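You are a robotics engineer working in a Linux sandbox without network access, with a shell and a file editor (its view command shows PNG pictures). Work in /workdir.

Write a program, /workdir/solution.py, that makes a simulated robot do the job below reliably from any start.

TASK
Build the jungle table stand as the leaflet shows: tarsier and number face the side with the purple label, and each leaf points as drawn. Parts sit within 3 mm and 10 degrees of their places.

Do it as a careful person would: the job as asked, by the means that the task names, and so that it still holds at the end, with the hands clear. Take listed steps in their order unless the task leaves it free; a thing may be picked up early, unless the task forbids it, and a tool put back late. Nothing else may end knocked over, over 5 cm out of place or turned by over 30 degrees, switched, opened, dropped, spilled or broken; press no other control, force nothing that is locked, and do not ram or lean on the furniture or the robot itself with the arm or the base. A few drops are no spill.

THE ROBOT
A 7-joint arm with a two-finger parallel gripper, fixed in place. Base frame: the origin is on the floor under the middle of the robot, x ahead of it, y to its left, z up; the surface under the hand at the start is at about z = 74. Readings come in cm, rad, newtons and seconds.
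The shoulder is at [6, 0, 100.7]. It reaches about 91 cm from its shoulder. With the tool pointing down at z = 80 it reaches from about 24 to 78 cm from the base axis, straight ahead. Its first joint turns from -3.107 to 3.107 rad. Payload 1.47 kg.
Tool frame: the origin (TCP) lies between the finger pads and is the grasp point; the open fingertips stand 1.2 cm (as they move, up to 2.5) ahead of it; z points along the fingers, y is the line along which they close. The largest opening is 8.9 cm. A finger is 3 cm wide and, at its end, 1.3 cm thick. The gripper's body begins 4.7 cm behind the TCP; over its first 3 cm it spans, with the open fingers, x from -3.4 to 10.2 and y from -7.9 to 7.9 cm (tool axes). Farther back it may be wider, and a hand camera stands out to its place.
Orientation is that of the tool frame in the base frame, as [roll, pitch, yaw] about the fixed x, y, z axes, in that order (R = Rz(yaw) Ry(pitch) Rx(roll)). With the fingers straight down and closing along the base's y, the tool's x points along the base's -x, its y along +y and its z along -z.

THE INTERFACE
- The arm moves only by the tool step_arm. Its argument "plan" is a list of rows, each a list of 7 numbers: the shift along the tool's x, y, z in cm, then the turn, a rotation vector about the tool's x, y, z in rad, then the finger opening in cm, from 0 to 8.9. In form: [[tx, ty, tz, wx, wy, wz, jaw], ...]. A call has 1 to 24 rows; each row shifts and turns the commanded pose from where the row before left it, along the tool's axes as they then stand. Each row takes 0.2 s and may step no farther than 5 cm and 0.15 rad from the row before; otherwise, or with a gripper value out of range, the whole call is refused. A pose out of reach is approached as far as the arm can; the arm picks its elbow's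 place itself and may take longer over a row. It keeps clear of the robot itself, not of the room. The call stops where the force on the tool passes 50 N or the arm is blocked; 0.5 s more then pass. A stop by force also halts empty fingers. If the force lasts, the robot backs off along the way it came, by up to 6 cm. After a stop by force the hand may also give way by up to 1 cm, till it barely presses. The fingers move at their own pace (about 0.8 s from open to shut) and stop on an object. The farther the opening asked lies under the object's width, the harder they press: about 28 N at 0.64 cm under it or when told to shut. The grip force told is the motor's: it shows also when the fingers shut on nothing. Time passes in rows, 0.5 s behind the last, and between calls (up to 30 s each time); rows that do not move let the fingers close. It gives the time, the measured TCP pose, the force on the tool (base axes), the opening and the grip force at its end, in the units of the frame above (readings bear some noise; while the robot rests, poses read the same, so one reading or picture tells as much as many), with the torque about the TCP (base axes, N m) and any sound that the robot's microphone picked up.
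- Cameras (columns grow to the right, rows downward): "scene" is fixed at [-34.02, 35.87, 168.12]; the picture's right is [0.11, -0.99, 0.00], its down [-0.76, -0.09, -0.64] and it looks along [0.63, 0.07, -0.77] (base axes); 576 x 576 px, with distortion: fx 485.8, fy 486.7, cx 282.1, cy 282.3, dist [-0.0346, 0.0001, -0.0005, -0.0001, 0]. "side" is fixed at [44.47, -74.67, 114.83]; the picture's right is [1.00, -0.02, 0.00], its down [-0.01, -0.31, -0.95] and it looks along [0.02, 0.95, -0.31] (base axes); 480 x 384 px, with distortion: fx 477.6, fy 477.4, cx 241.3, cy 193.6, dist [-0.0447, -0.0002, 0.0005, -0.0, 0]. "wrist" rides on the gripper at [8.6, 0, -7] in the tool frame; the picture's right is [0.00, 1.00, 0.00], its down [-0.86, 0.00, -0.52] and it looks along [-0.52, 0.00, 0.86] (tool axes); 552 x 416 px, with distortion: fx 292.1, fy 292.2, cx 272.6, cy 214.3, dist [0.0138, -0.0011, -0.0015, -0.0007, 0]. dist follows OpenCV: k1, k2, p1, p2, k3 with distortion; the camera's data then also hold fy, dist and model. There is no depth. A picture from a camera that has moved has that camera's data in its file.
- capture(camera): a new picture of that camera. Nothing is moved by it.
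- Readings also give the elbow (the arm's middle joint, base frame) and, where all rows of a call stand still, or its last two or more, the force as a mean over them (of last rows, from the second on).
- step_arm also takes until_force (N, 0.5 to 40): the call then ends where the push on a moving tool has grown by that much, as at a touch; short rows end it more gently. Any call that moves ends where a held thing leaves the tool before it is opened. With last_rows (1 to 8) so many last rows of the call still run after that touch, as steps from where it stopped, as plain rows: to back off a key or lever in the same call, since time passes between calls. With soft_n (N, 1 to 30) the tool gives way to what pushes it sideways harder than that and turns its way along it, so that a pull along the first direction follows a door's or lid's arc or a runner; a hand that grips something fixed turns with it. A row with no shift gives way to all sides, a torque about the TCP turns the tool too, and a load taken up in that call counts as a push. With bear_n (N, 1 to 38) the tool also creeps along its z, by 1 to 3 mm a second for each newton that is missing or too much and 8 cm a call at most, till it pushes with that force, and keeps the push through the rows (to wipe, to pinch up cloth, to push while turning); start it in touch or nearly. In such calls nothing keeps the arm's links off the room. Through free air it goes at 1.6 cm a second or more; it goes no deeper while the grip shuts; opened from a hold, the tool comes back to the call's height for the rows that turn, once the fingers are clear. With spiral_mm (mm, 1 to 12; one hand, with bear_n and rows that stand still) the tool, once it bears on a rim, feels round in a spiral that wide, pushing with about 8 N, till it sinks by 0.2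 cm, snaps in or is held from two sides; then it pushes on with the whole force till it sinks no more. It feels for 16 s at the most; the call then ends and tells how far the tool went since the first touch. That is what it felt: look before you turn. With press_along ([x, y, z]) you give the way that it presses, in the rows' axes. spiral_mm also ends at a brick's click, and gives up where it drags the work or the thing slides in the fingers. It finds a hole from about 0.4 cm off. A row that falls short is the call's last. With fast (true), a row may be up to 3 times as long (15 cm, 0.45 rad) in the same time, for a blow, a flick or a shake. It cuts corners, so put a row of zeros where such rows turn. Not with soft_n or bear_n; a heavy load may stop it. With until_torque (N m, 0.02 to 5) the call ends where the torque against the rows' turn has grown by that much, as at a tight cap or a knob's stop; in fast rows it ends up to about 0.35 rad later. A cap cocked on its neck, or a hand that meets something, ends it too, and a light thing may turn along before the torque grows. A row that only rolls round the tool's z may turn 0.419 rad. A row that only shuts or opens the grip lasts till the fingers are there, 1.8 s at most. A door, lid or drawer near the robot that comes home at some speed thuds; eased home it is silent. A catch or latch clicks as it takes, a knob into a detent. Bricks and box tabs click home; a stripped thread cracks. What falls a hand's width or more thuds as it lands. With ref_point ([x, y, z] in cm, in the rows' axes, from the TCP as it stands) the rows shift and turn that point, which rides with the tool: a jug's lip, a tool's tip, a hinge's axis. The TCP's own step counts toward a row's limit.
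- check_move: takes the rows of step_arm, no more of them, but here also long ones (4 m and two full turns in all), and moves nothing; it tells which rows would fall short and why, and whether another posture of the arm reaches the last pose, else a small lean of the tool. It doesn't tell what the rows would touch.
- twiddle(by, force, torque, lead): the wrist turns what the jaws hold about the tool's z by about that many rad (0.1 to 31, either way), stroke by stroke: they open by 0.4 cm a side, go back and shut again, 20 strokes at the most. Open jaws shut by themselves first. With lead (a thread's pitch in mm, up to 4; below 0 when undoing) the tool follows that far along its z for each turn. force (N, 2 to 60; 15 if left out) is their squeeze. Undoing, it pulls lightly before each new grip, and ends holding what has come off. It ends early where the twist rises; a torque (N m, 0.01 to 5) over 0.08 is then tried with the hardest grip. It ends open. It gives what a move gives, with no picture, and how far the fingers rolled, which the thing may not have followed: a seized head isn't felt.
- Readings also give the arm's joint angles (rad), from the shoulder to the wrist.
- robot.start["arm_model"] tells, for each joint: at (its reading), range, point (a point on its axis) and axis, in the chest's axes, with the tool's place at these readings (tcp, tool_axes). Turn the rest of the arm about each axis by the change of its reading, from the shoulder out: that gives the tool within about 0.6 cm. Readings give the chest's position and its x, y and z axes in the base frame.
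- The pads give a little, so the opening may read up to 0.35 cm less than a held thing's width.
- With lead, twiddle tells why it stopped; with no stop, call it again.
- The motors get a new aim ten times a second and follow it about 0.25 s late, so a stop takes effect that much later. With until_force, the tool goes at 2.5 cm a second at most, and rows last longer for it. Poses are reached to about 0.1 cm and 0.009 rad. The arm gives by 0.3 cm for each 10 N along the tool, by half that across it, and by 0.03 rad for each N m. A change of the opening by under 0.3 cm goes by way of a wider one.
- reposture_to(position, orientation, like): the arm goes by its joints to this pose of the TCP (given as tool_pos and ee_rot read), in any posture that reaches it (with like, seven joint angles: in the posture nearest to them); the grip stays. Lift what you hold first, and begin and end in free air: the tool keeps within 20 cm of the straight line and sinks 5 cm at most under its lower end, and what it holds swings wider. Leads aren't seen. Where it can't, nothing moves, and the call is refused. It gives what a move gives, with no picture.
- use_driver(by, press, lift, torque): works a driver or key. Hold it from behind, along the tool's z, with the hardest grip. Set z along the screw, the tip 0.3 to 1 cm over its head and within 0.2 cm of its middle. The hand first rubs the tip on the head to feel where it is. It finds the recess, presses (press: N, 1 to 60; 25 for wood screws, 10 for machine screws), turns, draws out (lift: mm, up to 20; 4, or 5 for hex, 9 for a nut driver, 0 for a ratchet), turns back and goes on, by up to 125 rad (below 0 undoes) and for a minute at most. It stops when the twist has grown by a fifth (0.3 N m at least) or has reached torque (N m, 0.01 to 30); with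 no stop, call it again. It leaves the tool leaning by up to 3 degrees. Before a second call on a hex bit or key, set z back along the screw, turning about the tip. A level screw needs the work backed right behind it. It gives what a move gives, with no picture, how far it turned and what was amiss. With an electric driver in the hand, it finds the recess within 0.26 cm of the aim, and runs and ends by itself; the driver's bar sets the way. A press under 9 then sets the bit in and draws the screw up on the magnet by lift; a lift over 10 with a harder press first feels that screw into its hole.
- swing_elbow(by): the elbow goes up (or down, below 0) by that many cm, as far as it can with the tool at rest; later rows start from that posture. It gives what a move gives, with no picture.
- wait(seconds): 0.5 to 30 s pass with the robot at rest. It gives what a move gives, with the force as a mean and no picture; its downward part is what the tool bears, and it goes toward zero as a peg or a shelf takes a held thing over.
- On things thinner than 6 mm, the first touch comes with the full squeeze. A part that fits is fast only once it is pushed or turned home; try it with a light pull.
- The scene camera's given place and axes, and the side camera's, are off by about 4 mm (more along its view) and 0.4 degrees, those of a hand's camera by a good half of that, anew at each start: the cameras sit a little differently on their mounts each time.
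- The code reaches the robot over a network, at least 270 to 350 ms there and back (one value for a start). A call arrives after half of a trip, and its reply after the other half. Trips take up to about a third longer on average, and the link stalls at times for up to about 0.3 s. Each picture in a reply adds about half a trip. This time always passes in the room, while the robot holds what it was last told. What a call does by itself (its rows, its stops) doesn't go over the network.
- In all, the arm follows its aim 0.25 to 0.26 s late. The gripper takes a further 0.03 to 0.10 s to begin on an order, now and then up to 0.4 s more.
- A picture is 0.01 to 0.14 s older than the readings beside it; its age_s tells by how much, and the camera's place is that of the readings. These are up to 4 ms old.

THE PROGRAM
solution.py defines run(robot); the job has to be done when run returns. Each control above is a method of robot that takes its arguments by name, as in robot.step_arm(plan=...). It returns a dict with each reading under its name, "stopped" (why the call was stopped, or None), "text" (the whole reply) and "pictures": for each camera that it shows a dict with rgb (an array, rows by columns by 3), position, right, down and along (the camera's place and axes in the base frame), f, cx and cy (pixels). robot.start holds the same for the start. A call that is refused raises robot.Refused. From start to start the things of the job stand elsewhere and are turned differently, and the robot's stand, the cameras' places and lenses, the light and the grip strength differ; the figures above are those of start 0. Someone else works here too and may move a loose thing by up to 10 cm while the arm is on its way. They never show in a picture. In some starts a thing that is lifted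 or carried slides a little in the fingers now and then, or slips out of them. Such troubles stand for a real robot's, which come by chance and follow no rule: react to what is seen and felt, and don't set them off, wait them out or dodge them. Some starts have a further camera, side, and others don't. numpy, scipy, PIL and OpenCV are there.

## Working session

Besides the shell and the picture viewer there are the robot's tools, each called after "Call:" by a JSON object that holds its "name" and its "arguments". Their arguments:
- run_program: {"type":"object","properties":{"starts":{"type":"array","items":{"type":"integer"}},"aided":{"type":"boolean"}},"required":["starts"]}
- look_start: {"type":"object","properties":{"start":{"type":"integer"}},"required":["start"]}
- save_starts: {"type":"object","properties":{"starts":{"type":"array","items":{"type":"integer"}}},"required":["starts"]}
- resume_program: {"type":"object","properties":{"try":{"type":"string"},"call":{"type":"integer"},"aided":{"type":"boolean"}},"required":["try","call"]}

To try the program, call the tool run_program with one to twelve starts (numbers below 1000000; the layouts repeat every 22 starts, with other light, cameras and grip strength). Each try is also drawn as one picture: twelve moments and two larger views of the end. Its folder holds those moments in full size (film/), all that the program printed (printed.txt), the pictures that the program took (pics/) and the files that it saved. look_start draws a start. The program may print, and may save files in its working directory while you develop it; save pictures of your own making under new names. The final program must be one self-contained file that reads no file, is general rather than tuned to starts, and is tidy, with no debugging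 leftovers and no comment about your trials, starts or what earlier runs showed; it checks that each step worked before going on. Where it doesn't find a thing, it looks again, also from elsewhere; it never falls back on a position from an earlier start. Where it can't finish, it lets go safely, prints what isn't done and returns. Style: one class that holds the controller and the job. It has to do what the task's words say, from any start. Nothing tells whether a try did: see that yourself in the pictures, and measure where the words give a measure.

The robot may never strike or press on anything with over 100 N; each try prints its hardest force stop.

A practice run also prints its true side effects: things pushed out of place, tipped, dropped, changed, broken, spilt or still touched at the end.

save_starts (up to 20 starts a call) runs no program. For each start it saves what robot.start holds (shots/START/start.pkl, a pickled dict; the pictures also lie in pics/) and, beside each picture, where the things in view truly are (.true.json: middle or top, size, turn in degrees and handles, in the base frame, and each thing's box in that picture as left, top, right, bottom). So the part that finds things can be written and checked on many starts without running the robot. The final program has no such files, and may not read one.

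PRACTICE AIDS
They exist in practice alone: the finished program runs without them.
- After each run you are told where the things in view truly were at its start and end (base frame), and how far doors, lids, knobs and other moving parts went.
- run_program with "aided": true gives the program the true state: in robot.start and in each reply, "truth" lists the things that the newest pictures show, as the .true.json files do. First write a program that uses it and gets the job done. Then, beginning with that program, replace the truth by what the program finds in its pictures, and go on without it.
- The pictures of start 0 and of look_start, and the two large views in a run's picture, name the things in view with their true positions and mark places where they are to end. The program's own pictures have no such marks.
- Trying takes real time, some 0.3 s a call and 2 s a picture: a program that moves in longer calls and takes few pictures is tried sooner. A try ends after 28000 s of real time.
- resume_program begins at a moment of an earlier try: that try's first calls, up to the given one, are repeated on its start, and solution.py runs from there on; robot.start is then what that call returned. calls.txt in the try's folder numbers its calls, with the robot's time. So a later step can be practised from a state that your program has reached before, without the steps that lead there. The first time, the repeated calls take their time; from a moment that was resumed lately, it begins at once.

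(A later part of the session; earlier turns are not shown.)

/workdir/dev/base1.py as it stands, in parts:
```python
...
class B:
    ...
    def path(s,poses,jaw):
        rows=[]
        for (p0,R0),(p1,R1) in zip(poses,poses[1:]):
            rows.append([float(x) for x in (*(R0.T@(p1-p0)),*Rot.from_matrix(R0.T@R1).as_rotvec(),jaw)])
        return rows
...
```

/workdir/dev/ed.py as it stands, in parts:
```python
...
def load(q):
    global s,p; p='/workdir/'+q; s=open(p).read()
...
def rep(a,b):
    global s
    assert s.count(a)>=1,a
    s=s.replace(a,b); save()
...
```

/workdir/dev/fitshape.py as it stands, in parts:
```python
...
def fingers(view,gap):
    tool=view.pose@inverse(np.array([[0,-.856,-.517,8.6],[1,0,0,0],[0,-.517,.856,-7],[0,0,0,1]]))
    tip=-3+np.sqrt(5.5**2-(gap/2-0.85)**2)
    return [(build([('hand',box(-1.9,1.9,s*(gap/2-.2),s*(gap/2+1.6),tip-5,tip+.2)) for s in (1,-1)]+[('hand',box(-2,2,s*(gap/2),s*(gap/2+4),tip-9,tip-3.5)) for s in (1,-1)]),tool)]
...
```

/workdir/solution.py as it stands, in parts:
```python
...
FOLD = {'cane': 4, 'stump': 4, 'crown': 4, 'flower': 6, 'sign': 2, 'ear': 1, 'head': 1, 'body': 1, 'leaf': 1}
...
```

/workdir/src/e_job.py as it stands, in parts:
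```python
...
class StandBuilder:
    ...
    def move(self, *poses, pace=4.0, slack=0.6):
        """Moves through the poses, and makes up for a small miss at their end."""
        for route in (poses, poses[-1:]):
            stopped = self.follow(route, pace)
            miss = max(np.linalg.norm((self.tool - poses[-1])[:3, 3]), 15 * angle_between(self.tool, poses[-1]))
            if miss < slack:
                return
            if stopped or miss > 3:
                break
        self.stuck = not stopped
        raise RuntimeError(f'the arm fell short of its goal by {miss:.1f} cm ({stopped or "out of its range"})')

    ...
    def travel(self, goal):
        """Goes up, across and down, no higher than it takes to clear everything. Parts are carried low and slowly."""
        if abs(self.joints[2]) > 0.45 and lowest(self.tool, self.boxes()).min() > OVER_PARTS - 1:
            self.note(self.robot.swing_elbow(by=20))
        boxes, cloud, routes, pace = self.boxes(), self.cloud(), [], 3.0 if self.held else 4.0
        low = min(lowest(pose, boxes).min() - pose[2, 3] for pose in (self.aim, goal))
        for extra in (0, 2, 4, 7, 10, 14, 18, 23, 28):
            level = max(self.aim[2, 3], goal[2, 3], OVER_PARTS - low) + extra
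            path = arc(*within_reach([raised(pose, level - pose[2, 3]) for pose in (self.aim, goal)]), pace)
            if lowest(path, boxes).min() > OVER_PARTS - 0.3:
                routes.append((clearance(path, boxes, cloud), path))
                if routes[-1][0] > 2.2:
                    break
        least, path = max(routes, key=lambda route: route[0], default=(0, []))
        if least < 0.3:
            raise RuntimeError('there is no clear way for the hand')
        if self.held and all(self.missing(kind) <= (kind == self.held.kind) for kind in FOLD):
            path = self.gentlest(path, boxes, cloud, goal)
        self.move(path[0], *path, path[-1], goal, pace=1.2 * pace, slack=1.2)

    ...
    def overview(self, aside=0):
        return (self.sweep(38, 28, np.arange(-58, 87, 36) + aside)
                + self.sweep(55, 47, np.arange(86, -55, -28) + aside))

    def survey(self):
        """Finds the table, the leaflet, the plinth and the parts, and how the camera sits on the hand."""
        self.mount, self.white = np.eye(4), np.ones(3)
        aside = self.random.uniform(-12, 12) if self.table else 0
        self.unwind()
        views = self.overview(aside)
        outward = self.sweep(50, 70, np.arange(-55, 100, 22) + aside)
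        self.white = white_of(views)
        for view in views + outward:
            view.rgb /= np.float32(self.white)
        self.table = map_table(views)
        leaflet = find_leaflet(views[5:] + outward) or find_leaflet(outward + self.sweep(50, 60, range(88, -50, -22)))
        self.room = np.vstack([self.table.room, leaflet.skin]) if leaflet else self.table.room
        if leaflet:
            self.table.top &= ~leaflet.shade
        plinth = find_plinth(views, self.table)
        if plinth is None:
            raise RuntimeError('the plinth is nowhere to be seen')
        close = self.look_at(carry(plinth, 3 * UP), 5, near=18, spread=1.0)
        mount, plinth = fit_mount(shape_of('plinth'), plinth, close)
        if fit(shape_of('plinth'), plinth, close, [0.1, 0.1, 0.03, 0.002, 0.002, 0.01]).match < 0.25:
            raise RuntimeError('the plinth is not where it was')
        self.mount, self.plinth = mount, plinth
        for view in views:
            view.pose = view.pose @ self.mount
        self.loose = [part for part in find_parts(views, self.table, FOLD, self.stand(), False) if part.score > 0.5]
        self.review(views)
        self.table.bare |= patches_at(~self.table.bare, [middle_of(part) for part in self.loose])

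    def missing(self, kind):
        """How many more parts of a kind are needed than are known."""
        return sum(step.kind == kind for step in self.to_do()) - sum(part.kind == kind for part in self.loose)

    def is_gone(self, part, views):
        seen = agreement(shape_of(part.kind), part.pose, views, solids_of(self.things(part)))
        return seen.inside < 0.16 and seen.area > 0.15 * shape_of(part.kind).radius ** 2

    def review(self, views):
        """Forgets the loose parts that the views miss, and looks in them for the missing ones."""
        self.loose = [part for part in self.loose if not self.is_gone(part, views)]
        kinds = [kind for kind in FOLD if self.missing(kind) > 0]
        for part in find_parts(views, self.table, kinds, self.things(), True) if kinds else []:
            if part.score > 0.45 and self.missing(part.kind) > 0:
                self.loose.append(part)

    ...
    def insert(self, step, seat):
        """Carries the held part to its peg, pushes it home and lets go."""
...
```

```bash
cd /workdir; for s in 62 63 64 65 66 67; do echo "## $s"; grep -E "DROP|no drop|measured leaf|set down|!!|new |gone |STOP|SOUND" runs/042_start$s/trace.txt | cut -c1-135 | grep -v "changed by as much"; done
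```

```text
## 62
[240s p36] measured leaf 0.89 [14.29 57.01 74.95] yaw 150 tilt 17 loose 15 clutter 764
[267s p37] DROP [65.11 26.83 80.6 ]
[305s p41] measured leaf 0.77 [60.62 30.51 75.01] yaw -92 tilt 22 loose 15 clutter 715
[305s p41] measured leaf 0.77 [60.62 30.51 75.01] yaw -92 tilt 22 loose 15 clutter 715
[313s p43] measured leaf 0.84 [60.63 30.51 75.02] yaw -92 tilt 22 loose 15 clutter 418
[363s p50] measured leaf 0.89 [16.93 65.21 74.69] yaw -41 tilt 4 loose 14 clutter 629
[392s p51] DROP [20.95 64.95 80.49]
[428s p55] measured leaf 0.73 [21.85 64.33 75.03] yaw 11 tilt 22 loose 14 clutter 529
[428s p55] measured leaf 0.73 [21.85 64.33 75.03] yaw 11 tilt 22 loose 14 clutter 529
[440s p57] measured leaf 0.73 [21.84 64.32 75.01] yaw 11 tilt 22 loose 14 clutter 514
## 63
[210s p32] set down [37. 37. 74.] tilt 0
[270s p40] measured leaf 0.60 [42.16 47.83 74.52] yaw 39 tilt 21 loose 15 clutter 400
[270s p40] no drop pose
[289s p41] !! left leaf the fingers met something beside the leaf
[300s p43] measured leaf 0.72 [29.41 27.51 74.51] yaw -143 tilt 21 loose 15 clutter 464
[327s p44] DROP [ 6.12 57.14 80.09]
[361s p48] measured leaf 0.94 [ 8.7  56.45 75.84] yaw -57 tilt 162 loose 15 clutter 876
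[361s p48] measured leaf 0.94 [ 8.7  56.45 75.84] yaw -57 tilt 162 loose 15 clutter 876
[383s p49] set down [30.69 28.8  81.89] tilt 90
[429s p54] measured leaf 0.78 [34.73 24.19 74.53] yaw 128 tilt 22 loose 15 clutter 1
[429s p54] measured leaf 0.78 [34.73 24.19 74.53] yaw 128 tilt 22 loose 15 clutter 1
[438s p56] measured leaf 0.80 [34.74 24.18 74.54] yaw 128 tilt 22 loose 15 clutter 1
[497s p63] measured leaf 0.81 [19.97 51.41 75.07] yaw 82 tilt 22 loose 14 clutter 492
[524s p64] DROP [36.18 53.01 80.52]
[548s p68] measured leaf 0.92 [34.74 53.63 75.92] yaw -6 tilt 170 loose 14 clutter 810
[548s p68] measured leaf 0.92 [34.74 53.63 75.92] yaw -6 tilt 170 loose 14 clutter 810
[571s p69] set down [37.2  35.31 81.89] tilt 90
[612s p74] measured leaf 0.87 [42.47 39.02 75.41] yaw -1 tilt 170 loose 14 clutter 118
[612s p74] measured leaf 0.87 [42.47 39.02 75.41] yaw -1 tilt 170 loose 14 clutter 118
[625s p76] measured leaf 0.89 [42.48 39.04 75.45] yaw 1 tilt 170 loose 14 clutter 114
[647s p77] set down [37.5  40.43 75.46] tilt 170
[668s p80] measured leaf 0.87 [37.42 40.44 75.46] yaw 67 tilt 170 loose 14 clutter 161
[678s p82] measured leaf 0.88 [37.42 40.43 75.42] yaw 68 tilt 170 loose 14 clutter 154
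[700s p83] set down [29.   28.61 81.89] tilt 90
[741s p88] measured leaf 0.70 [29.24 22.75 74.53] yaw 94 tilt 22 loose 14 clutter 198
[741s p88] measured leaf 0.70 [29.24 22.75 74.53] yaw 94 tilt 22 loose 14 clutter 198
[748s p90] measured leaf 0.73 [29.23 22.75 74.53] yaw 94 tilt 22 loose 14 clutter 86
## 64
[243s p36] measured leaf 0.73 [25.27 46.23 75.04] yaw -10 tilt 22 loose 14 clutter 407
[272s p37] STOP stopped in row 20: the force on the tool passed its limit at 62 N (the [1.5 1.3 5.9] [16.02, 39.77, 82.6]
[272s p37] !! left leaf the arm fell short of its goal by 2.8 cm (stopped in row 20: the force on the tool passed its limit at 62 N (th
[273s p37] set down [52.49 33.56 74.49] tilt 21
[276s p37] STOP stopped in row 4: the force on the tool passed its limit at 55 N (the  [ 0.4 -0.3  3.2] [16.19, 40.11, 82.35]
[276s p37] !! recovery the arm fell short of its goal by 37.4 cm (stopped in row 4: the force on the tool passed its limit at 55 N (the
[278s p37] set down [52.49 33.56 74.49] tilt 21
[306s p40] measured leaf 0.58 [52.46 33.63 74.51] yaw -10 tilt 21 loose 14 clutter 161
[337s p41] DROP [72.11  2.09 80.21]
[354s p43] measured leaf 0.88 [73.75  1.83 74.56] yaw -137 tilt 25 loose 14 clutter 261
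[370s p45] measured leaf 0.93 [73.71  1.85 74.57] yaw -137 tilt 25 loose 14 clutter 535
[420s p50] measured leaf 0.85 [13.4  75.9  74.48] yaw -27 tilt 21 loose 13 clutter 836
[453s p51] DROP [55.25  6.14 80.22]
[486s p55] measured leaf 0.83 [54.63  4.92 75.82] yaw -98 tilt 91 loose 13 clutter 636
[486s p55] measured leaf 0.83 [54.63  4.92 75.82] yaw -98 tilt 91 loose 13 clutter 636
[498s p57] measured leaf 0.81 [54.62  4.96 75.8 ] yaw -97 tilt 90 loose 13 clutter 623
[520s p58] set down [72.6  -5.86 75.2 ] tilt 63
[552s p61] measured leaf 0.87 [72.74 -6.52 74.52] yaw 22 tilt 22 loose 13 clutter 109
## 65
[291s p40] measured leaf 0.79 [29.61  0.39 74.31] yaw 86 tilt 11 loose 15 clutter 579
[319s p41] DROP [ 58.87 -39.18  80.51]
[343s p45] measured leaf 0.89 [ 54.38 -41.68  75.93] yaw 4 tilt 170 loose 15 clutter 757
[343s p45] measured leaf 0.89 [ 54.38 -41.68  75.93] yaw 4 tilt 170 loose 15 clutter 757
[356s p46] !! left leaf the fingers met something beside the leaf
[370s p48] measured leaf 0.63 [ 54.38 -41.68  75.87] yaw 10 tilt 170 loose 15 clutter 657
[385s p49] !! left leaf the fingers met something beside the leaf
[400s p51] measured leaf 0.88 [ 54.37 -41.72  75.92] yaw 2 tilt 170 loose 15 clutter 1104
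[416s p52] !! left leaf the fingers met something beside the leaf
[432s p54] measured leaf 0.88 [ 54.38 -41.7   75.91] yaw 0 tilt 170 loose 15 clutter 1105
[462s p56] measured leaf 0.86 [ 51.39 -41.63  75.91] yaw 58 tilt 170 loose 15 clutter 639
[483s p57] set down [36.31 -1.8  81.89] tilt 90
[522s p62] measured leaf 0.86 [35.78  4.79 75.43] yaw 95 tilt 170 loose 15 clutter 496
[522s p62] measured leaf 0.86 [35.78  4.79 75.43] yaw 95 tilt 170 loose 15 clutter 496
[538s p63] !! left leaf the fingers met something beside the leaf
[555s p65] measured leaf 0.86 [35.78  4.79 75.41] yaw 103 tilt 170 loose 15 clutter 330
[576s p66] set down [38.   -2.61 81.89] tilt 90
[619s p71] measured leaf 0.77 [37.81  2.92 74.51] yaw -89 tilt 22 loose 15 clutter 371
[619s p71] measured leaf 0.77 [37.81  2.92 74.51] yaw -89 tilt 22 loose 15 clutter 371
[666s p76] measured leaf 0.78 [41.94 27.96 74.54] yaw -90 tilt 0 loose 14 clutter 105
[694s p77] DROP [ 37.85 -21.01  80.41]
[721s p81] measured leaf 0.87 [ 44.23 -21.76  75.55] yaw 98 tilt 163 loose 14 clutter 618
[721s p81] measured leaf 0.87 [ 44.23 -21.76  75.55] yaw 98 tilt 163 loose 14 clutter 618
[742s p82] set down [ 45.39 -18.    81.89] tilt 90
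[770s p85] measured leaf 0.64 [ 49.24 -16.85  74.5 ] yaw -169 tilt 22 loose 14 clutter 243
[781s p87] measured leaf 0.68 [ 49.22 -16.86  74.53] yaw -169 tilt 22 loose 14 clutter 442
## 66
[247s p36] measured leaf 0.81 [16.94 56.57 74.6 ] yaw -45 tilt 0 loose 15 clutter 301
[276s p37] DROP [38.94 54.11 80.51]
[306s p41] measured leaf 0.93 [38.01 54.23 75.97] yaw -29 tilt 170 loose 15 clutter 604
[306s p41] measured leaf 0.93 [38.01 54.23 75.97] yaw -29 tilt 170 loose 15 clutter 604
[333s p42] set down [31.31 36.2  81.89] tilt 90
[372s p47] measured leaf 0.91 [28.11 41.43 74.85] yaw -60 tilt 14 loose 15 clutter 590
[372s p47] measured leaf 0.91 [28.11 41.43 74.85] yaw -60 tilt 14 loose 15 clutter 590
[386s p49] measured leaf 0.89 [28.12 41.47 74.93] yaw -60 tilt 14 loose 15 clutter 497
[437s p54] measured leaf 0.62 [19.11 69.88 74.46] yaw 123 tilt 21 loose 14 clutter 228
[437s p54] no drop pose
[465s p55] set down [30.09 37.99 74.48] tilt 21
[490s p58] measured leaf 0.84 [30.11 38.03 74.68] yaw -58 tilt 23 loose 14 clutter 289
[517s p59] DROP [20.89 61.   80.58]
[549s p63] measured leaf 0.93 [19.33 60.07 76.03] yaw -42 tilt 167 loose 14 clutter 949
[549s p63] measured leaf 0.93 [19.33 60.07 76.03] yaw -42 tilt 167 loose 14 clutter 949
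[572s p64] set down [31.31 36.2  81.89] tilt 90
[610s p69] measured leaf 0.89 [28.12 41.33 74.85] yaw -50 tilt 14 loose 14 clutter 628
[610s p69] measured leaf 0.89 [28.12 41.33 74.85] yaw -50 tilt 14 loose 14 clutter 628
[624s p71] measured leaf 0.89 [28.12 41.34 74.87] yaw -50 tilt 14 loose 14 clutter 514
## 67
[257s p36] measured leaf 0.77 [41.99 28.07 74.55] yaw -90 tilt 0 loose 15 clutter 226
[289s p37] DROP [ 41.83 -48.99  80.34]
[320s p41] measured leaf 0.59 [ 38.78 -54.01  75.42] yaw 66 tilt 169 loose 15 clutter 733
[320s p41] measured leaf 0.59 [ 38.78 -54.01  75.42] yaw 66 tilt 169 loose 15 clutter 733
[344s p42] set down [ 30.8  -56.69  81.89] tilt 90
[384s p47] measured leaf 0.78 [ 25.98 -59.7   74.5 ] yaw 32 tilt 21 loose 15 clutter 170
[384s p47] measured leaf 0.78 [ 25.98 -59.7   74.5 ] yaw 32 tilt 21 loose 15 clutter 170
[399s p49] measured leaf 0.85 [52.68 27.18 74.57] yaw -116 tilt 2 loose 15 clutter 270
[450s p54] measured leaf 0.81 [ 26.   -59.73  74.55] yaw 32 tilt 21 loose 14 clutter 228
[473s p55] DROP [ 42.06 -51.01  80.27]
[503s p59] measured leaf 0.86 [ 39.07 -52.45  75.41] yaw 77 tilt 170 loose 14 clutter 525
[503s p59] measured leaf 0.86 [ 39.07 -52.45  75.41] yaw 77 tilt 170 loose 14 clutter 525
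[522s p60] set down [ 41.61 -56.    81.89] tilt 90
[548s p63] measured leaf 0.67 [ 37.99 -55.96  74.53] yaw 1 tilt 22 loose 14 clutter 682
[560s p65] measured leaf 0.80 [ 37.99 -55.97  74.53] yaw 1 tilt 22 loose 14 clutter 598
```

```bash
cd /workdir; grep -n -A12 "243s p36" runs/042_start64/trace.txt | cut -c1-330; ls runs/042_start64 runs/042_start64/film; grep -n -E " 2(6[0-9]|7[0-9])\.[0-9]" runs/042_start64/calls.txt | cut -c1-220
```

```text
23:[243s p36] measured leaf 0.73 [25.27 46.23 75.04] yaw -10 tilt 22 loose 14 clutter 407
24:[243s p36] grip w2.74 cost 11.06 [-0.49 -0.15  2.78] pitch 10 q [ 0.41  0.35  0.81  2.01 -0.32  0.91 -1.29]
25-[262s p37] gap 2.71 27.9
26-[264s p37] load -0.8 0.030
27-[266s p37] route n17 bow 0 high 5
28-[272s p37] STOP stopped in row 20: the force on the tool passed its limit at 62 N (the [1.5 1.3 5.9] [16.02, 39.77, 82.6]
29-[272s p37] !! left leaf the arm fell short of its goal by 2.8 cm (stopped in row 20: the force on the tool passed its limit at 62 N (the readings are from after the stop); the commanded pose is now the measured one) [ 1.7   0.45  0.19  2.31 -1.29  1.48  2.74] [16.02 39.77 82.6 ] []
30-[273s p37] set down [52.49 33.56 74.49] tilt 21
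31-[273s p37] route n19 bow 0 high 7
32-[276s p37] STOP stopped in row 4: the force on the tool passed its limit at 55 N (the  [ 0.4 -0.3  3.2] [16.19, 40.11, 82.35]
33-[276s p37] !! recovery the arm fell short of its goal by 37.4 cm (stopped in row 4: the force on the tool passed its limit at 55 N (the readings are from after the stop); the commanded pose is now the measured one) [ 1.67  0.45  0.21  2.3  -1.29  1.46  2.7 ] [16.19 40.11 82.35] []
34-[278s p37] set down [52.49 33.56 74.49] tilt 21
35-[278s p37] route n19 bow 0 high 7
36-[287s p38] held [0.05 0.   0.08] [0.6 0.1 0.1] m0.61 | [0.05 0.   0.08] [0.9 0.1 0.2] m0.61 gap 2.71
runs/042_start64:
calls.txt
film
film.png
log.pkl
pics
printed.txt
solution.py
trace.txt

runs/042_start64/film:
00_0s.png
01_31s.png
02_52s.png
03_79s.png
04_114s.png
05_181s.png
06_219s.png
07_277s.png
08_346s.png
09_431s.png
10_511s.png
11_613s.png
111:111 260.7 s step_arm
112:112 262.1 s step_arm
113:113 264.2 s step_arm
114:114 265.7 s step_arm
115:115 271.7 s step_arm
116:116 273.4 s step_arm
117:117 276.4 s step_arm
118:118 278.1 s step_arm
```

View /workdir/runs/042_start64/film.png

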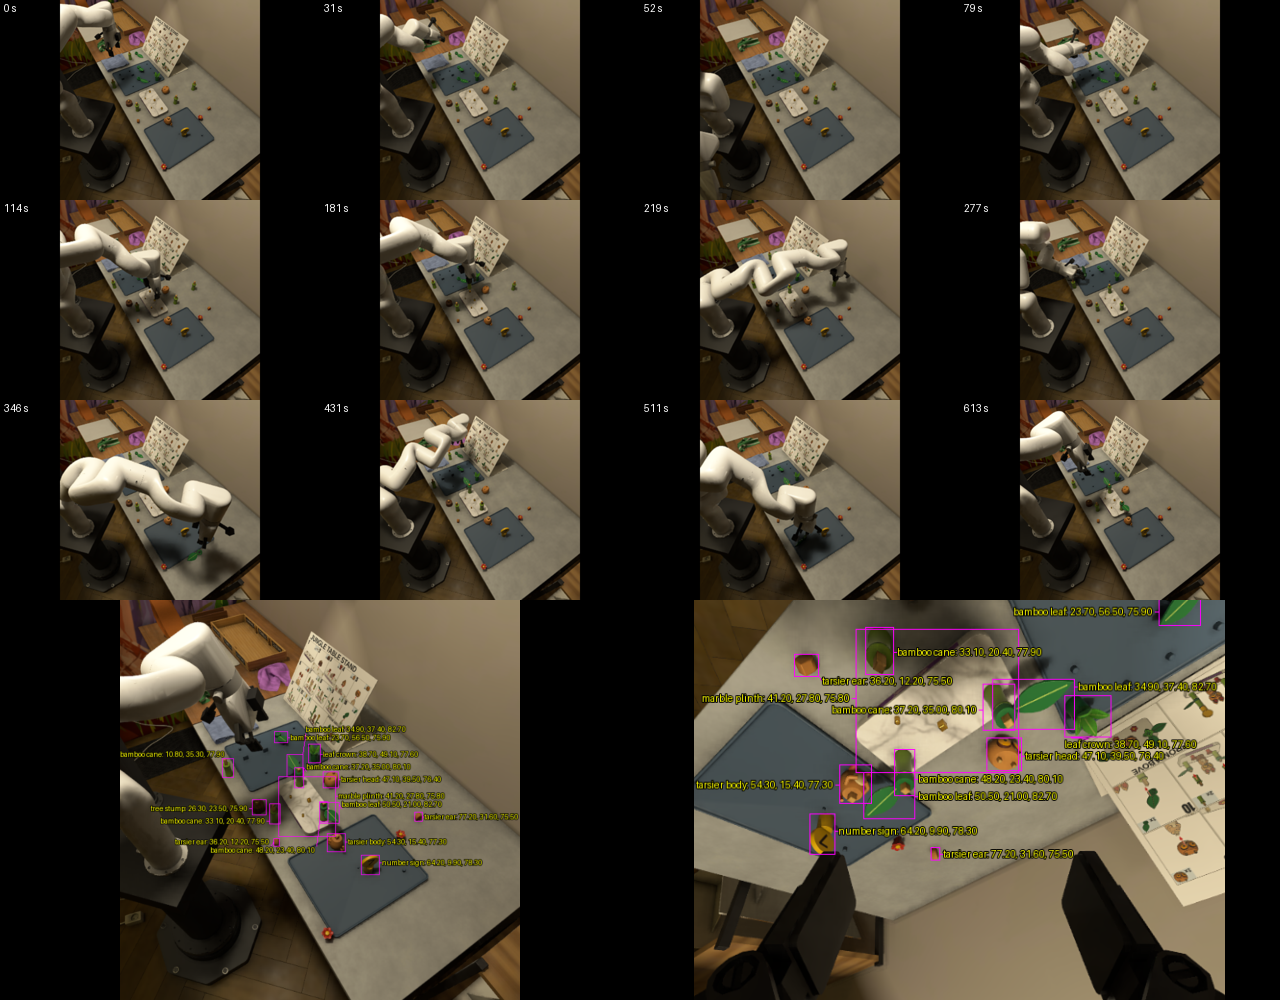

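```bash
cd /workdir; grep "parts " runs/042_start64/trace.txt | cut -c1-420; for f in runs/03[4-9]_start*/trace.txt runs/04*_start*/trace.txt; do n=$(grep -m1 "\] parts " $f | grep -o "@" | wc -l); echo -n "$n "; [ $n -lt 17 ] && echo -n "($(basename $(dirname $f))) "; done; echo
```

```text
[122s p24] parts leaf0.91@13,76 leaf0.90@25,46 leaf0.90@21,59 body0.89@54,16 head0.88@47,39 cane0.87@65,47 sign0.84@64,10 cane0.84@55,32 ear0.83@77,32 ear0.83@36,12 cane0.82@11,68 stump0.78@26,24 crown0.78@39,49 flower0.71@72,23 flower0.71@57,-10 cane0.61@33,20
17 17 17 17 17 17 17 17 17 17 17 17 17 17 17 17 16 (035_start236) 17 17 17 16 (035_start240) 18 17 17 17 17 17 17 17 17 17 17 17 17 17 17 17 17 17 17 17 17 17 17 17 17 17 17 17 17 17 17 17 16 (040_start57) 17 18 16 (040_start60) 17 17 17 16 (041_start64) 17 17 17 17 17 16 (042_start64) 17 17 17 
```

View /workdir/runs/042_start64/film/07_277s.png

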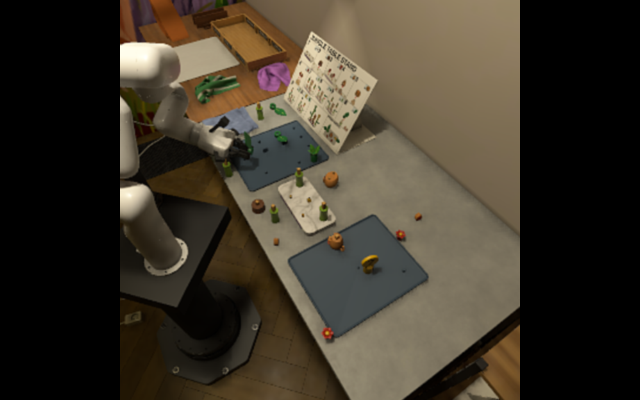

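```bash
cd /workdir; for r in 035_start236 035_start240 040_start57 040_start60; do echo "## $r"; grep -m1 "\] parts " runs/$r/trace.txt | grep -oE "[a-z]+0\.[0-9]+@" | sed 's/0\..*//' | sort | uniq -c | tr '\n' ' '; echo; grep -m2 "\] new " runs/$r/trace.txt; done; cat dev/shows.py; grep -n "^def blobs" -A26 src/c_find.py
```

```text
## 035_start236
      1 body       4 cane       1 crown       2 ear       2 flower       1 head       3 leaf       1 sign       1 stump 
[237s p36] new cane 0.84 [39.35 13.47 74.03] tilt 0
[319s p44] new body 0.85 [ 60.72 -40.11  74.04] tilt 0
## 035_start240
      1 body       4 cane       1 crown       2 ear       2 flower       1 head       3 leaf       1 sign       1 stump 
[307s p42] new cane 0.80 [10.97 35.34 74.  ] tilt 0
## 040_start57
      1 body       5 cane       1 crown       2 ear       1 flower       1 head       3 leaf       1 sign       1 stump 
[191s p29] new stump 0.88 [64.2  26.73 74.93] tilt 9
[513s p64] new leaf 0.85 [31.55 44.41 75.94] tilt 170
## 040_start60
      1 body       4 cane       1 crown       2 ear       2 flower       1 head       3 leaf       1 sign       1 stump 
[479s p60] new leaf 0.89 [58.57  6.6  74.5 ] tilt 22
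[609s p72] new leaf 0.80 [42.58  8.34 75.41] tilt 170
from show import *
ims=[]
for spec in sys.argv[2:]:
    run,ns=spec.split(':'); V,d=loadlog(run)
    for n in ns.split(','):
        v=V[int(n)]; m=sys.argv[1]
        ims.append(overlay(v,[] if 'n' in m else items_of(v),**(dict(scale=1.8,crop=(156,80,396,320)) if 'c' in m else {})))
sheet(ims,min(len(ims),3),'/workdir/v/a.jpg')
198:def blobs(view, colours, table, least, most, known=()):
199-    """The patches of these colours over the table that no known thing explains."""
200-    coloured = likeness(view)[[NAMES.index(colour) for colour in colours]].max(0) > 0.45
201-    mask = np.uint8(coloured & ~covered(view, known, 'marble'))
202-    y, x = np.nonzero(mask)
203-    if len(x):
204-        hidden = first_hits(view.pose[:3, 3], sight_lines(view, np.c_[x, y]), view.hand).thing >= 0
205-        mask[y, x] = cell_value(table.top, on_level(view, np.c_[x, y], TABLE)) & ~hidden
206-    mask = cv2.morphologyEx(mask, cv2.MORPH_CLOSE, np.ones((3, 3), np.uint8))
207-    _, _, boxes, middles = cv2.connectedComponentsWithStats(mask)
208-    points = on_level(view, middles[1:], TABLE + 2) if len(boxes) > 1 else np.zeros((0, 3))
209-    scales = np.linalg.norm(points - view.pose[:3, 3], axis=1) / view.focal[0]
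210-    return [Record(pixel=pixel, point=point, scale=scale, span=sizes[2:4].max(), area=sizes[4] * scale ** 2)
211-            for pixel, point, scale, sizes in zip(middles[1:], points, scales, boxes[1:])
212-            if least < sizes[4] * scale ** 2 < most and scale < 0.22]
213-
214-
215-def try_poses(kind, rests, view, blob, floor):
216-    """The best places in a patch of colour for a part, resting in each of the given ways."""
217-    shape = shape_of(kind)
218-    step = int(shape.radius / blob.scale / 14) + 1
219-    slack = int(blob.span * 0.45 / step) + 2
220-    found = []
221-    for rest in rests:
222-        middle = carry(rest, shape.middle)
223-        level = floor + middle[2]
224-        pose = shift(*on_level(view, blob.pixel, level)[0] - middle) @ rest
```

```bash
cd /workdir; grep -m1 "\] parts " runs/040_start60/trace.txt | grep -oE "cane[^ ]+" | tr '\n' ' '; grep -m1 "\] parts " runs/035_start236/trace.txt | grep -oE "cane[^ ]+" | tr '\n' ' '; cd dev; python3 shows.py n 042_start64:4,5,6 035_start236:2,3,4; cat show.py | head -30
```

```text
cane0.80@72,14 cane0.77@32,45 cane0.72@49,30 cane0.67@41,36 cane0.81@72,14 cane0.79@32,45 cane0.73@49,30 cane0.69@41,36 from lib import *
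def loadlog(run):
    d=pickle.load(open(f'/workdir/runs/{run}/log.pkl','rb')); V={}
    for l in d['log']:
        v=Record(rgb=cv2.imdecode(l['jpg'],1).astype(np.float32)/np.float32(d['log'][-1]['white']),pose=l['pose'],likeness=None,focal=l['focal'],centre=l['centre'],lens=l['lens'],tool=l['tool'],l=l)
        v.hand=[(finger_shape(round(l['gap'],1)),l['tool'])]; V[l['n']]=v
    return V,d
def overlay(v,items,scale=1.0,crop=None):
    im=gain(v.rgb,min(3,215/np.percentile(v.rgb.max(2),90)))
    x0,y0,x1,y1=crop or (0,0,552,416)
    im=cv2.resize(im[y0:y1,x0:x1],None,fx=scale,fy=scale,interpolation=cv2.INTER_CUBIC)
    for i,(sh,pose) in enumerate(items):
        if not in_sight(sh,pose,v): continue
        l=outline(sh,pose,v,items[:i]+items[i+1:])
        for u in (project(v,carry(pose,l.local))[0]-[x0,y0]+.5)*scale-.5: cv2.circle(im,(int(round(u[0]*8)),int(round(u[1]*8))),5,(0,255,255),-1,cv2.LINE_AA,3)
    cv2.putText(im,str(v.l['n']),(4,18),0,.6,(255,255,0),2)
    return im
def items_of(v):
    it=[(shape_of(k),p) for k,p in v.l['things']]
    if v.l['held']: it.append((shape_of(v.l['held'][0]),v.tool@v.l['held'][1]))
    return it
if __name__=='__main__':
    V,d=loadlog(sys.argv[1]); ns=eval(sys.argv[2]); mode=sys.argv[3] if len(sys.argv)>3 else 'c'
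    kw=dict(scale=1.8,crop=(156,110,396,380)) if 'c' in mode else {}
    sheet([overlay(V[n],[] if 'n' in mode else items_of(V[n]),**kw) for n in ns],min(len(ns),3),'/workdir/v/a.jpg')
```

View /workdir/v/a.jpg

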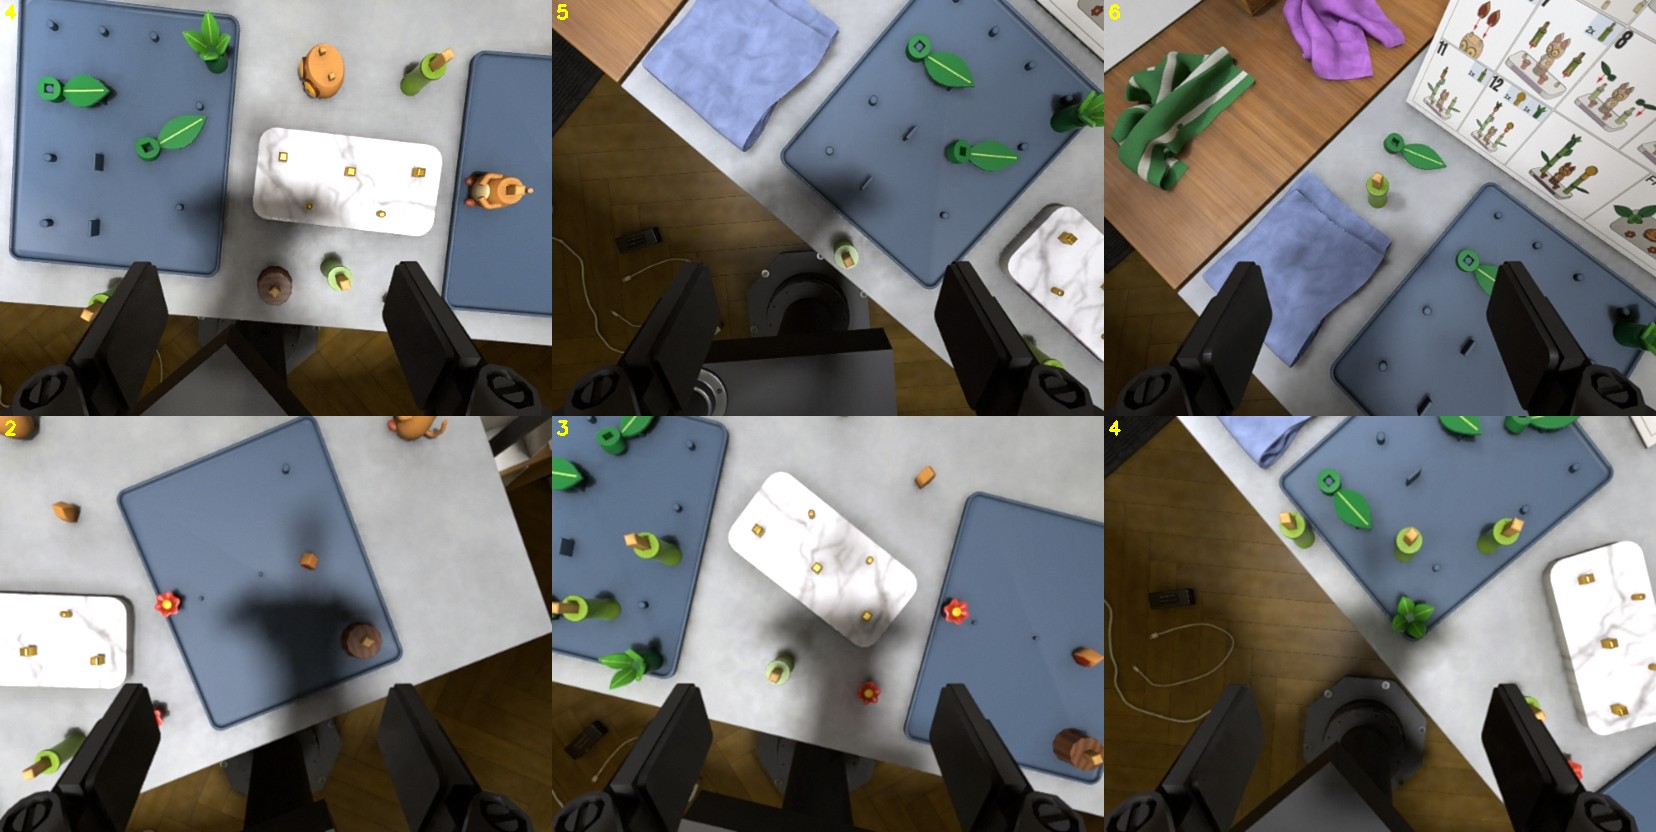

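```bash
cd /workdir; python3 - <<'E'
import sys; sys.path.insert(0,'dev')
from ed import *
load('src/e_job.py')
rep("""        if self.held and all(self.missing(kind) <= (kind == self.held.kind) for kind in FOLD):
""","""        if self.held and self.knows_all() and not self.alarmed:
""")
rep("""        self.stuck = not stopped
""","""        self.stuck, self.alarmed = not stopped, self.alarmed or bool(stopped)
""")
rep("""        self.review(views)
        self.table.bare |=""","""        self.review(views)
        if not self.knows_all():
            self.review(self.overview(aside + 12))
        self.table.bare |=""")
rep("""    def is_gone(self, part, views):
""","""    def knows_all(self):
        \"\"\"Whether every part that is still needed is known, on the table or in the fingers.\"\"\"
        return all(self.missing(kind) <= (self.held is not None and kind == self.held.kind) for kind in FOLD)

    def is_gone(self, part, views):
""")
E
python3 dev/make.py; awk 'length>120' solution.py | wc -l; python3 -m pyflakes solution.py 2>&1 | head; diff -r src v/src_040; sed -n 1,60p solution.py
```

```text
2099 lines
0
python3.13: No module named pyflakes
diff -r src/d_plan.py v/src_040/d_plan.py
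278,279c278
<     skin, on_its_side = carry(part.pose, skin_of(part.kind)), LYING < tilt_of(part.pose) < np.pi - LYING
<     lead = part.pose[:2, 2 if on_its_side else 0]
---
>     skin, lead = carry(part.pose, skin_of(part.kind)), part.pose[:2, 2 if tilt_of(part.pose) > LYING else 0]
diff -r src/e_job.py v/src_040/e_job.py
49c49
<     """The leans from which a part that is let go ends on its foot. A leaf on its back is stood on its tip."""
---
>     """The leans from which a part that is let go ends on its foot. A leaf on its back is raised by its tip."""
52c52
<         return [turn(y=np.pi / 2)]
---
>         return [turn(y=-1.1)]
164c164
<         self.stuck, self.alarmed = not stopped, self.alarmed or bool(stopped)
---
>         self.stuck = not stopped
203c203
<         if self.held and self.knows_all() and not self.alarmed:
---
>         if self.held and all(self.missing(kind) <= (kind == self.held.kind) for kind in FOLD):
288,289d287
<         if not self.knows_all():
<             self.review(self.overview(aside + 12))
295,298d292
< 
<     def knows_all(self):
<         """Whether every part that is still needed is known, on the table or in the fingers."""
<         return all(self.missing(kind) <= (self.held is not None and kind == self.held.kind) for kind in FOLD)
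"""Builds the jungle table stand, step by step as its leaflet shows.

Each part is known by its shape and colours. The hand's camera finds it, measures it
on the table and again in the fingers, and checks it once it sits on its peg.
Lengths are in cm and angles in rad; a pose is a 4 x 4 matrix.
"""
from collections import Counter
from contextlib import suppress
from functools import lru_cache, partial
from itertools import combinations, permutations, product
from types import SimpleNamespace as Record

import cv2
import numpy as np
from scipy.spatial import ConvexHull, cKDTree
from scipy.spatial.transform import Rotation

# ---------------------------------------------------------------- poses

UP = np.array([0.0, 0.0, 1.0])


def unit(v):
    v = np.asarray(v, float)
    return v / np.maximum(np.linalg.norm(v, axis=-1, keepdims=True), 1e-12)


def wrap(angle, period=2 * np.pi):
    return (angle + period / 2) % period - period / 2


def shift(x=0.0, y=0.0, z=0.0):
    pose = np.eye(4)
    pose[:3, 3] = x, y, z
    return pose


def turn(x=0.0, y=0.0, z=0.0):
    """The pose that turns by a rotation vector."""
    pose = np.eye(4)
    pose[:3, :3] = cv2.Rodrigues(np.array([x, y, z], float))[0]
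    return pose


def inverse(pose):
    back = np.eye(4)
    back[:3, :3] = pose[:3, :3].T
    back[:3, 3] = -pose[:3, :3].T @ pose[:3, 3]
    return back


def carry(pose, points):
    return np.asarray(points, float) @ pose[:3, :3].T + pose[:3, 3]


def rotation_of(pose):
    return Rotation.from_matrix(pose[:3, :3]).as_rotvec()


def heading(pose):
```

```bash
cd /workdir; cp -r src v/src_043; python3 - <<'E'
import ast,re,collections
s=open('solution.py').read(); t=ast.parse(s)
words=collections.Counter(re.findall(r'[A-Za-z_]\w*',s))
defs=[n.name for n in ast.walk(t) if isinstance(n,(ast.FunctionDef,ast.ClassDef))]
defs+=[x.id for n in t.body if isinstance(n,ast.Assign) for g in n.targets for x in ast.walk(g) if isinstance(x,ast.Name)]
defs+=[a.asname or a.name for n in t.body if isinstance(n,(ast.Import,ast.ImportFrom)) for a in n.names]
print('once:',[d for d in defs if words[d]<2])
for f in ast.walk(t):
    if isinstance(f,ast.FunctionDef):
        st={x.id for x in ast.walk(f) if isinstance(x,ast.Name) and isinstance(x.ctx,ast.Store)}|{a.arg for a in f.args.args}
        ld={x.id for x in ast.walk(f) if isinstance(x,ast.Name) and isinstance(x.ctx,ast.Load)}
        if st-ld-{'_','self'}: print(f.name,st-ld)
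print([n.name for n in t.body if isinstance(n,ast.ClassDef)])
E
grep -nE "#" solution.py | grep -v "# ----" | cut -c1-150; grep -nE "open\(|truth|pickle|imwrite|print\(" solution.py
```

```text
once: ['run', '__init__']
['StandBuilder']
128:# Each part as coloured convex solids, with its foot at the origin and its front toward -y.
232:# How many times in a full turn each part looks the same.
271:# Per colour: its tint under white light, then the spread in strength and in hue.
507:SHELF = Record(back=18, gap=2, height=16)  # It stands beside the table's right end.
1061:LYING = 0.7  # A part that is tilted more than this counts as lying.
1063:# The places where the fingers square a part up as they close.
1236:# The leaflet's steps, each with the part's kind, the step whose peg it takes (None for the plinth's),
1237:# its place from that part, its turn from the plinth, and how much of the peg stands free.
1238:# The purple label faces -y, and a leaf that is not turned points to the right, along x.
1923:        hover = 7 if step.kind == 'ear' else step.peg + 3  # Lower down, an ear would not stand out from the head.
2073:            print(f'{name}: {trouble}')
2093:            print('Not done: ' + ', '.join(step.name for step in self.to_do()))
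2095:            print('The stand is built.' if self.inspected else 'The stand is built, but could not be looked over.')
```

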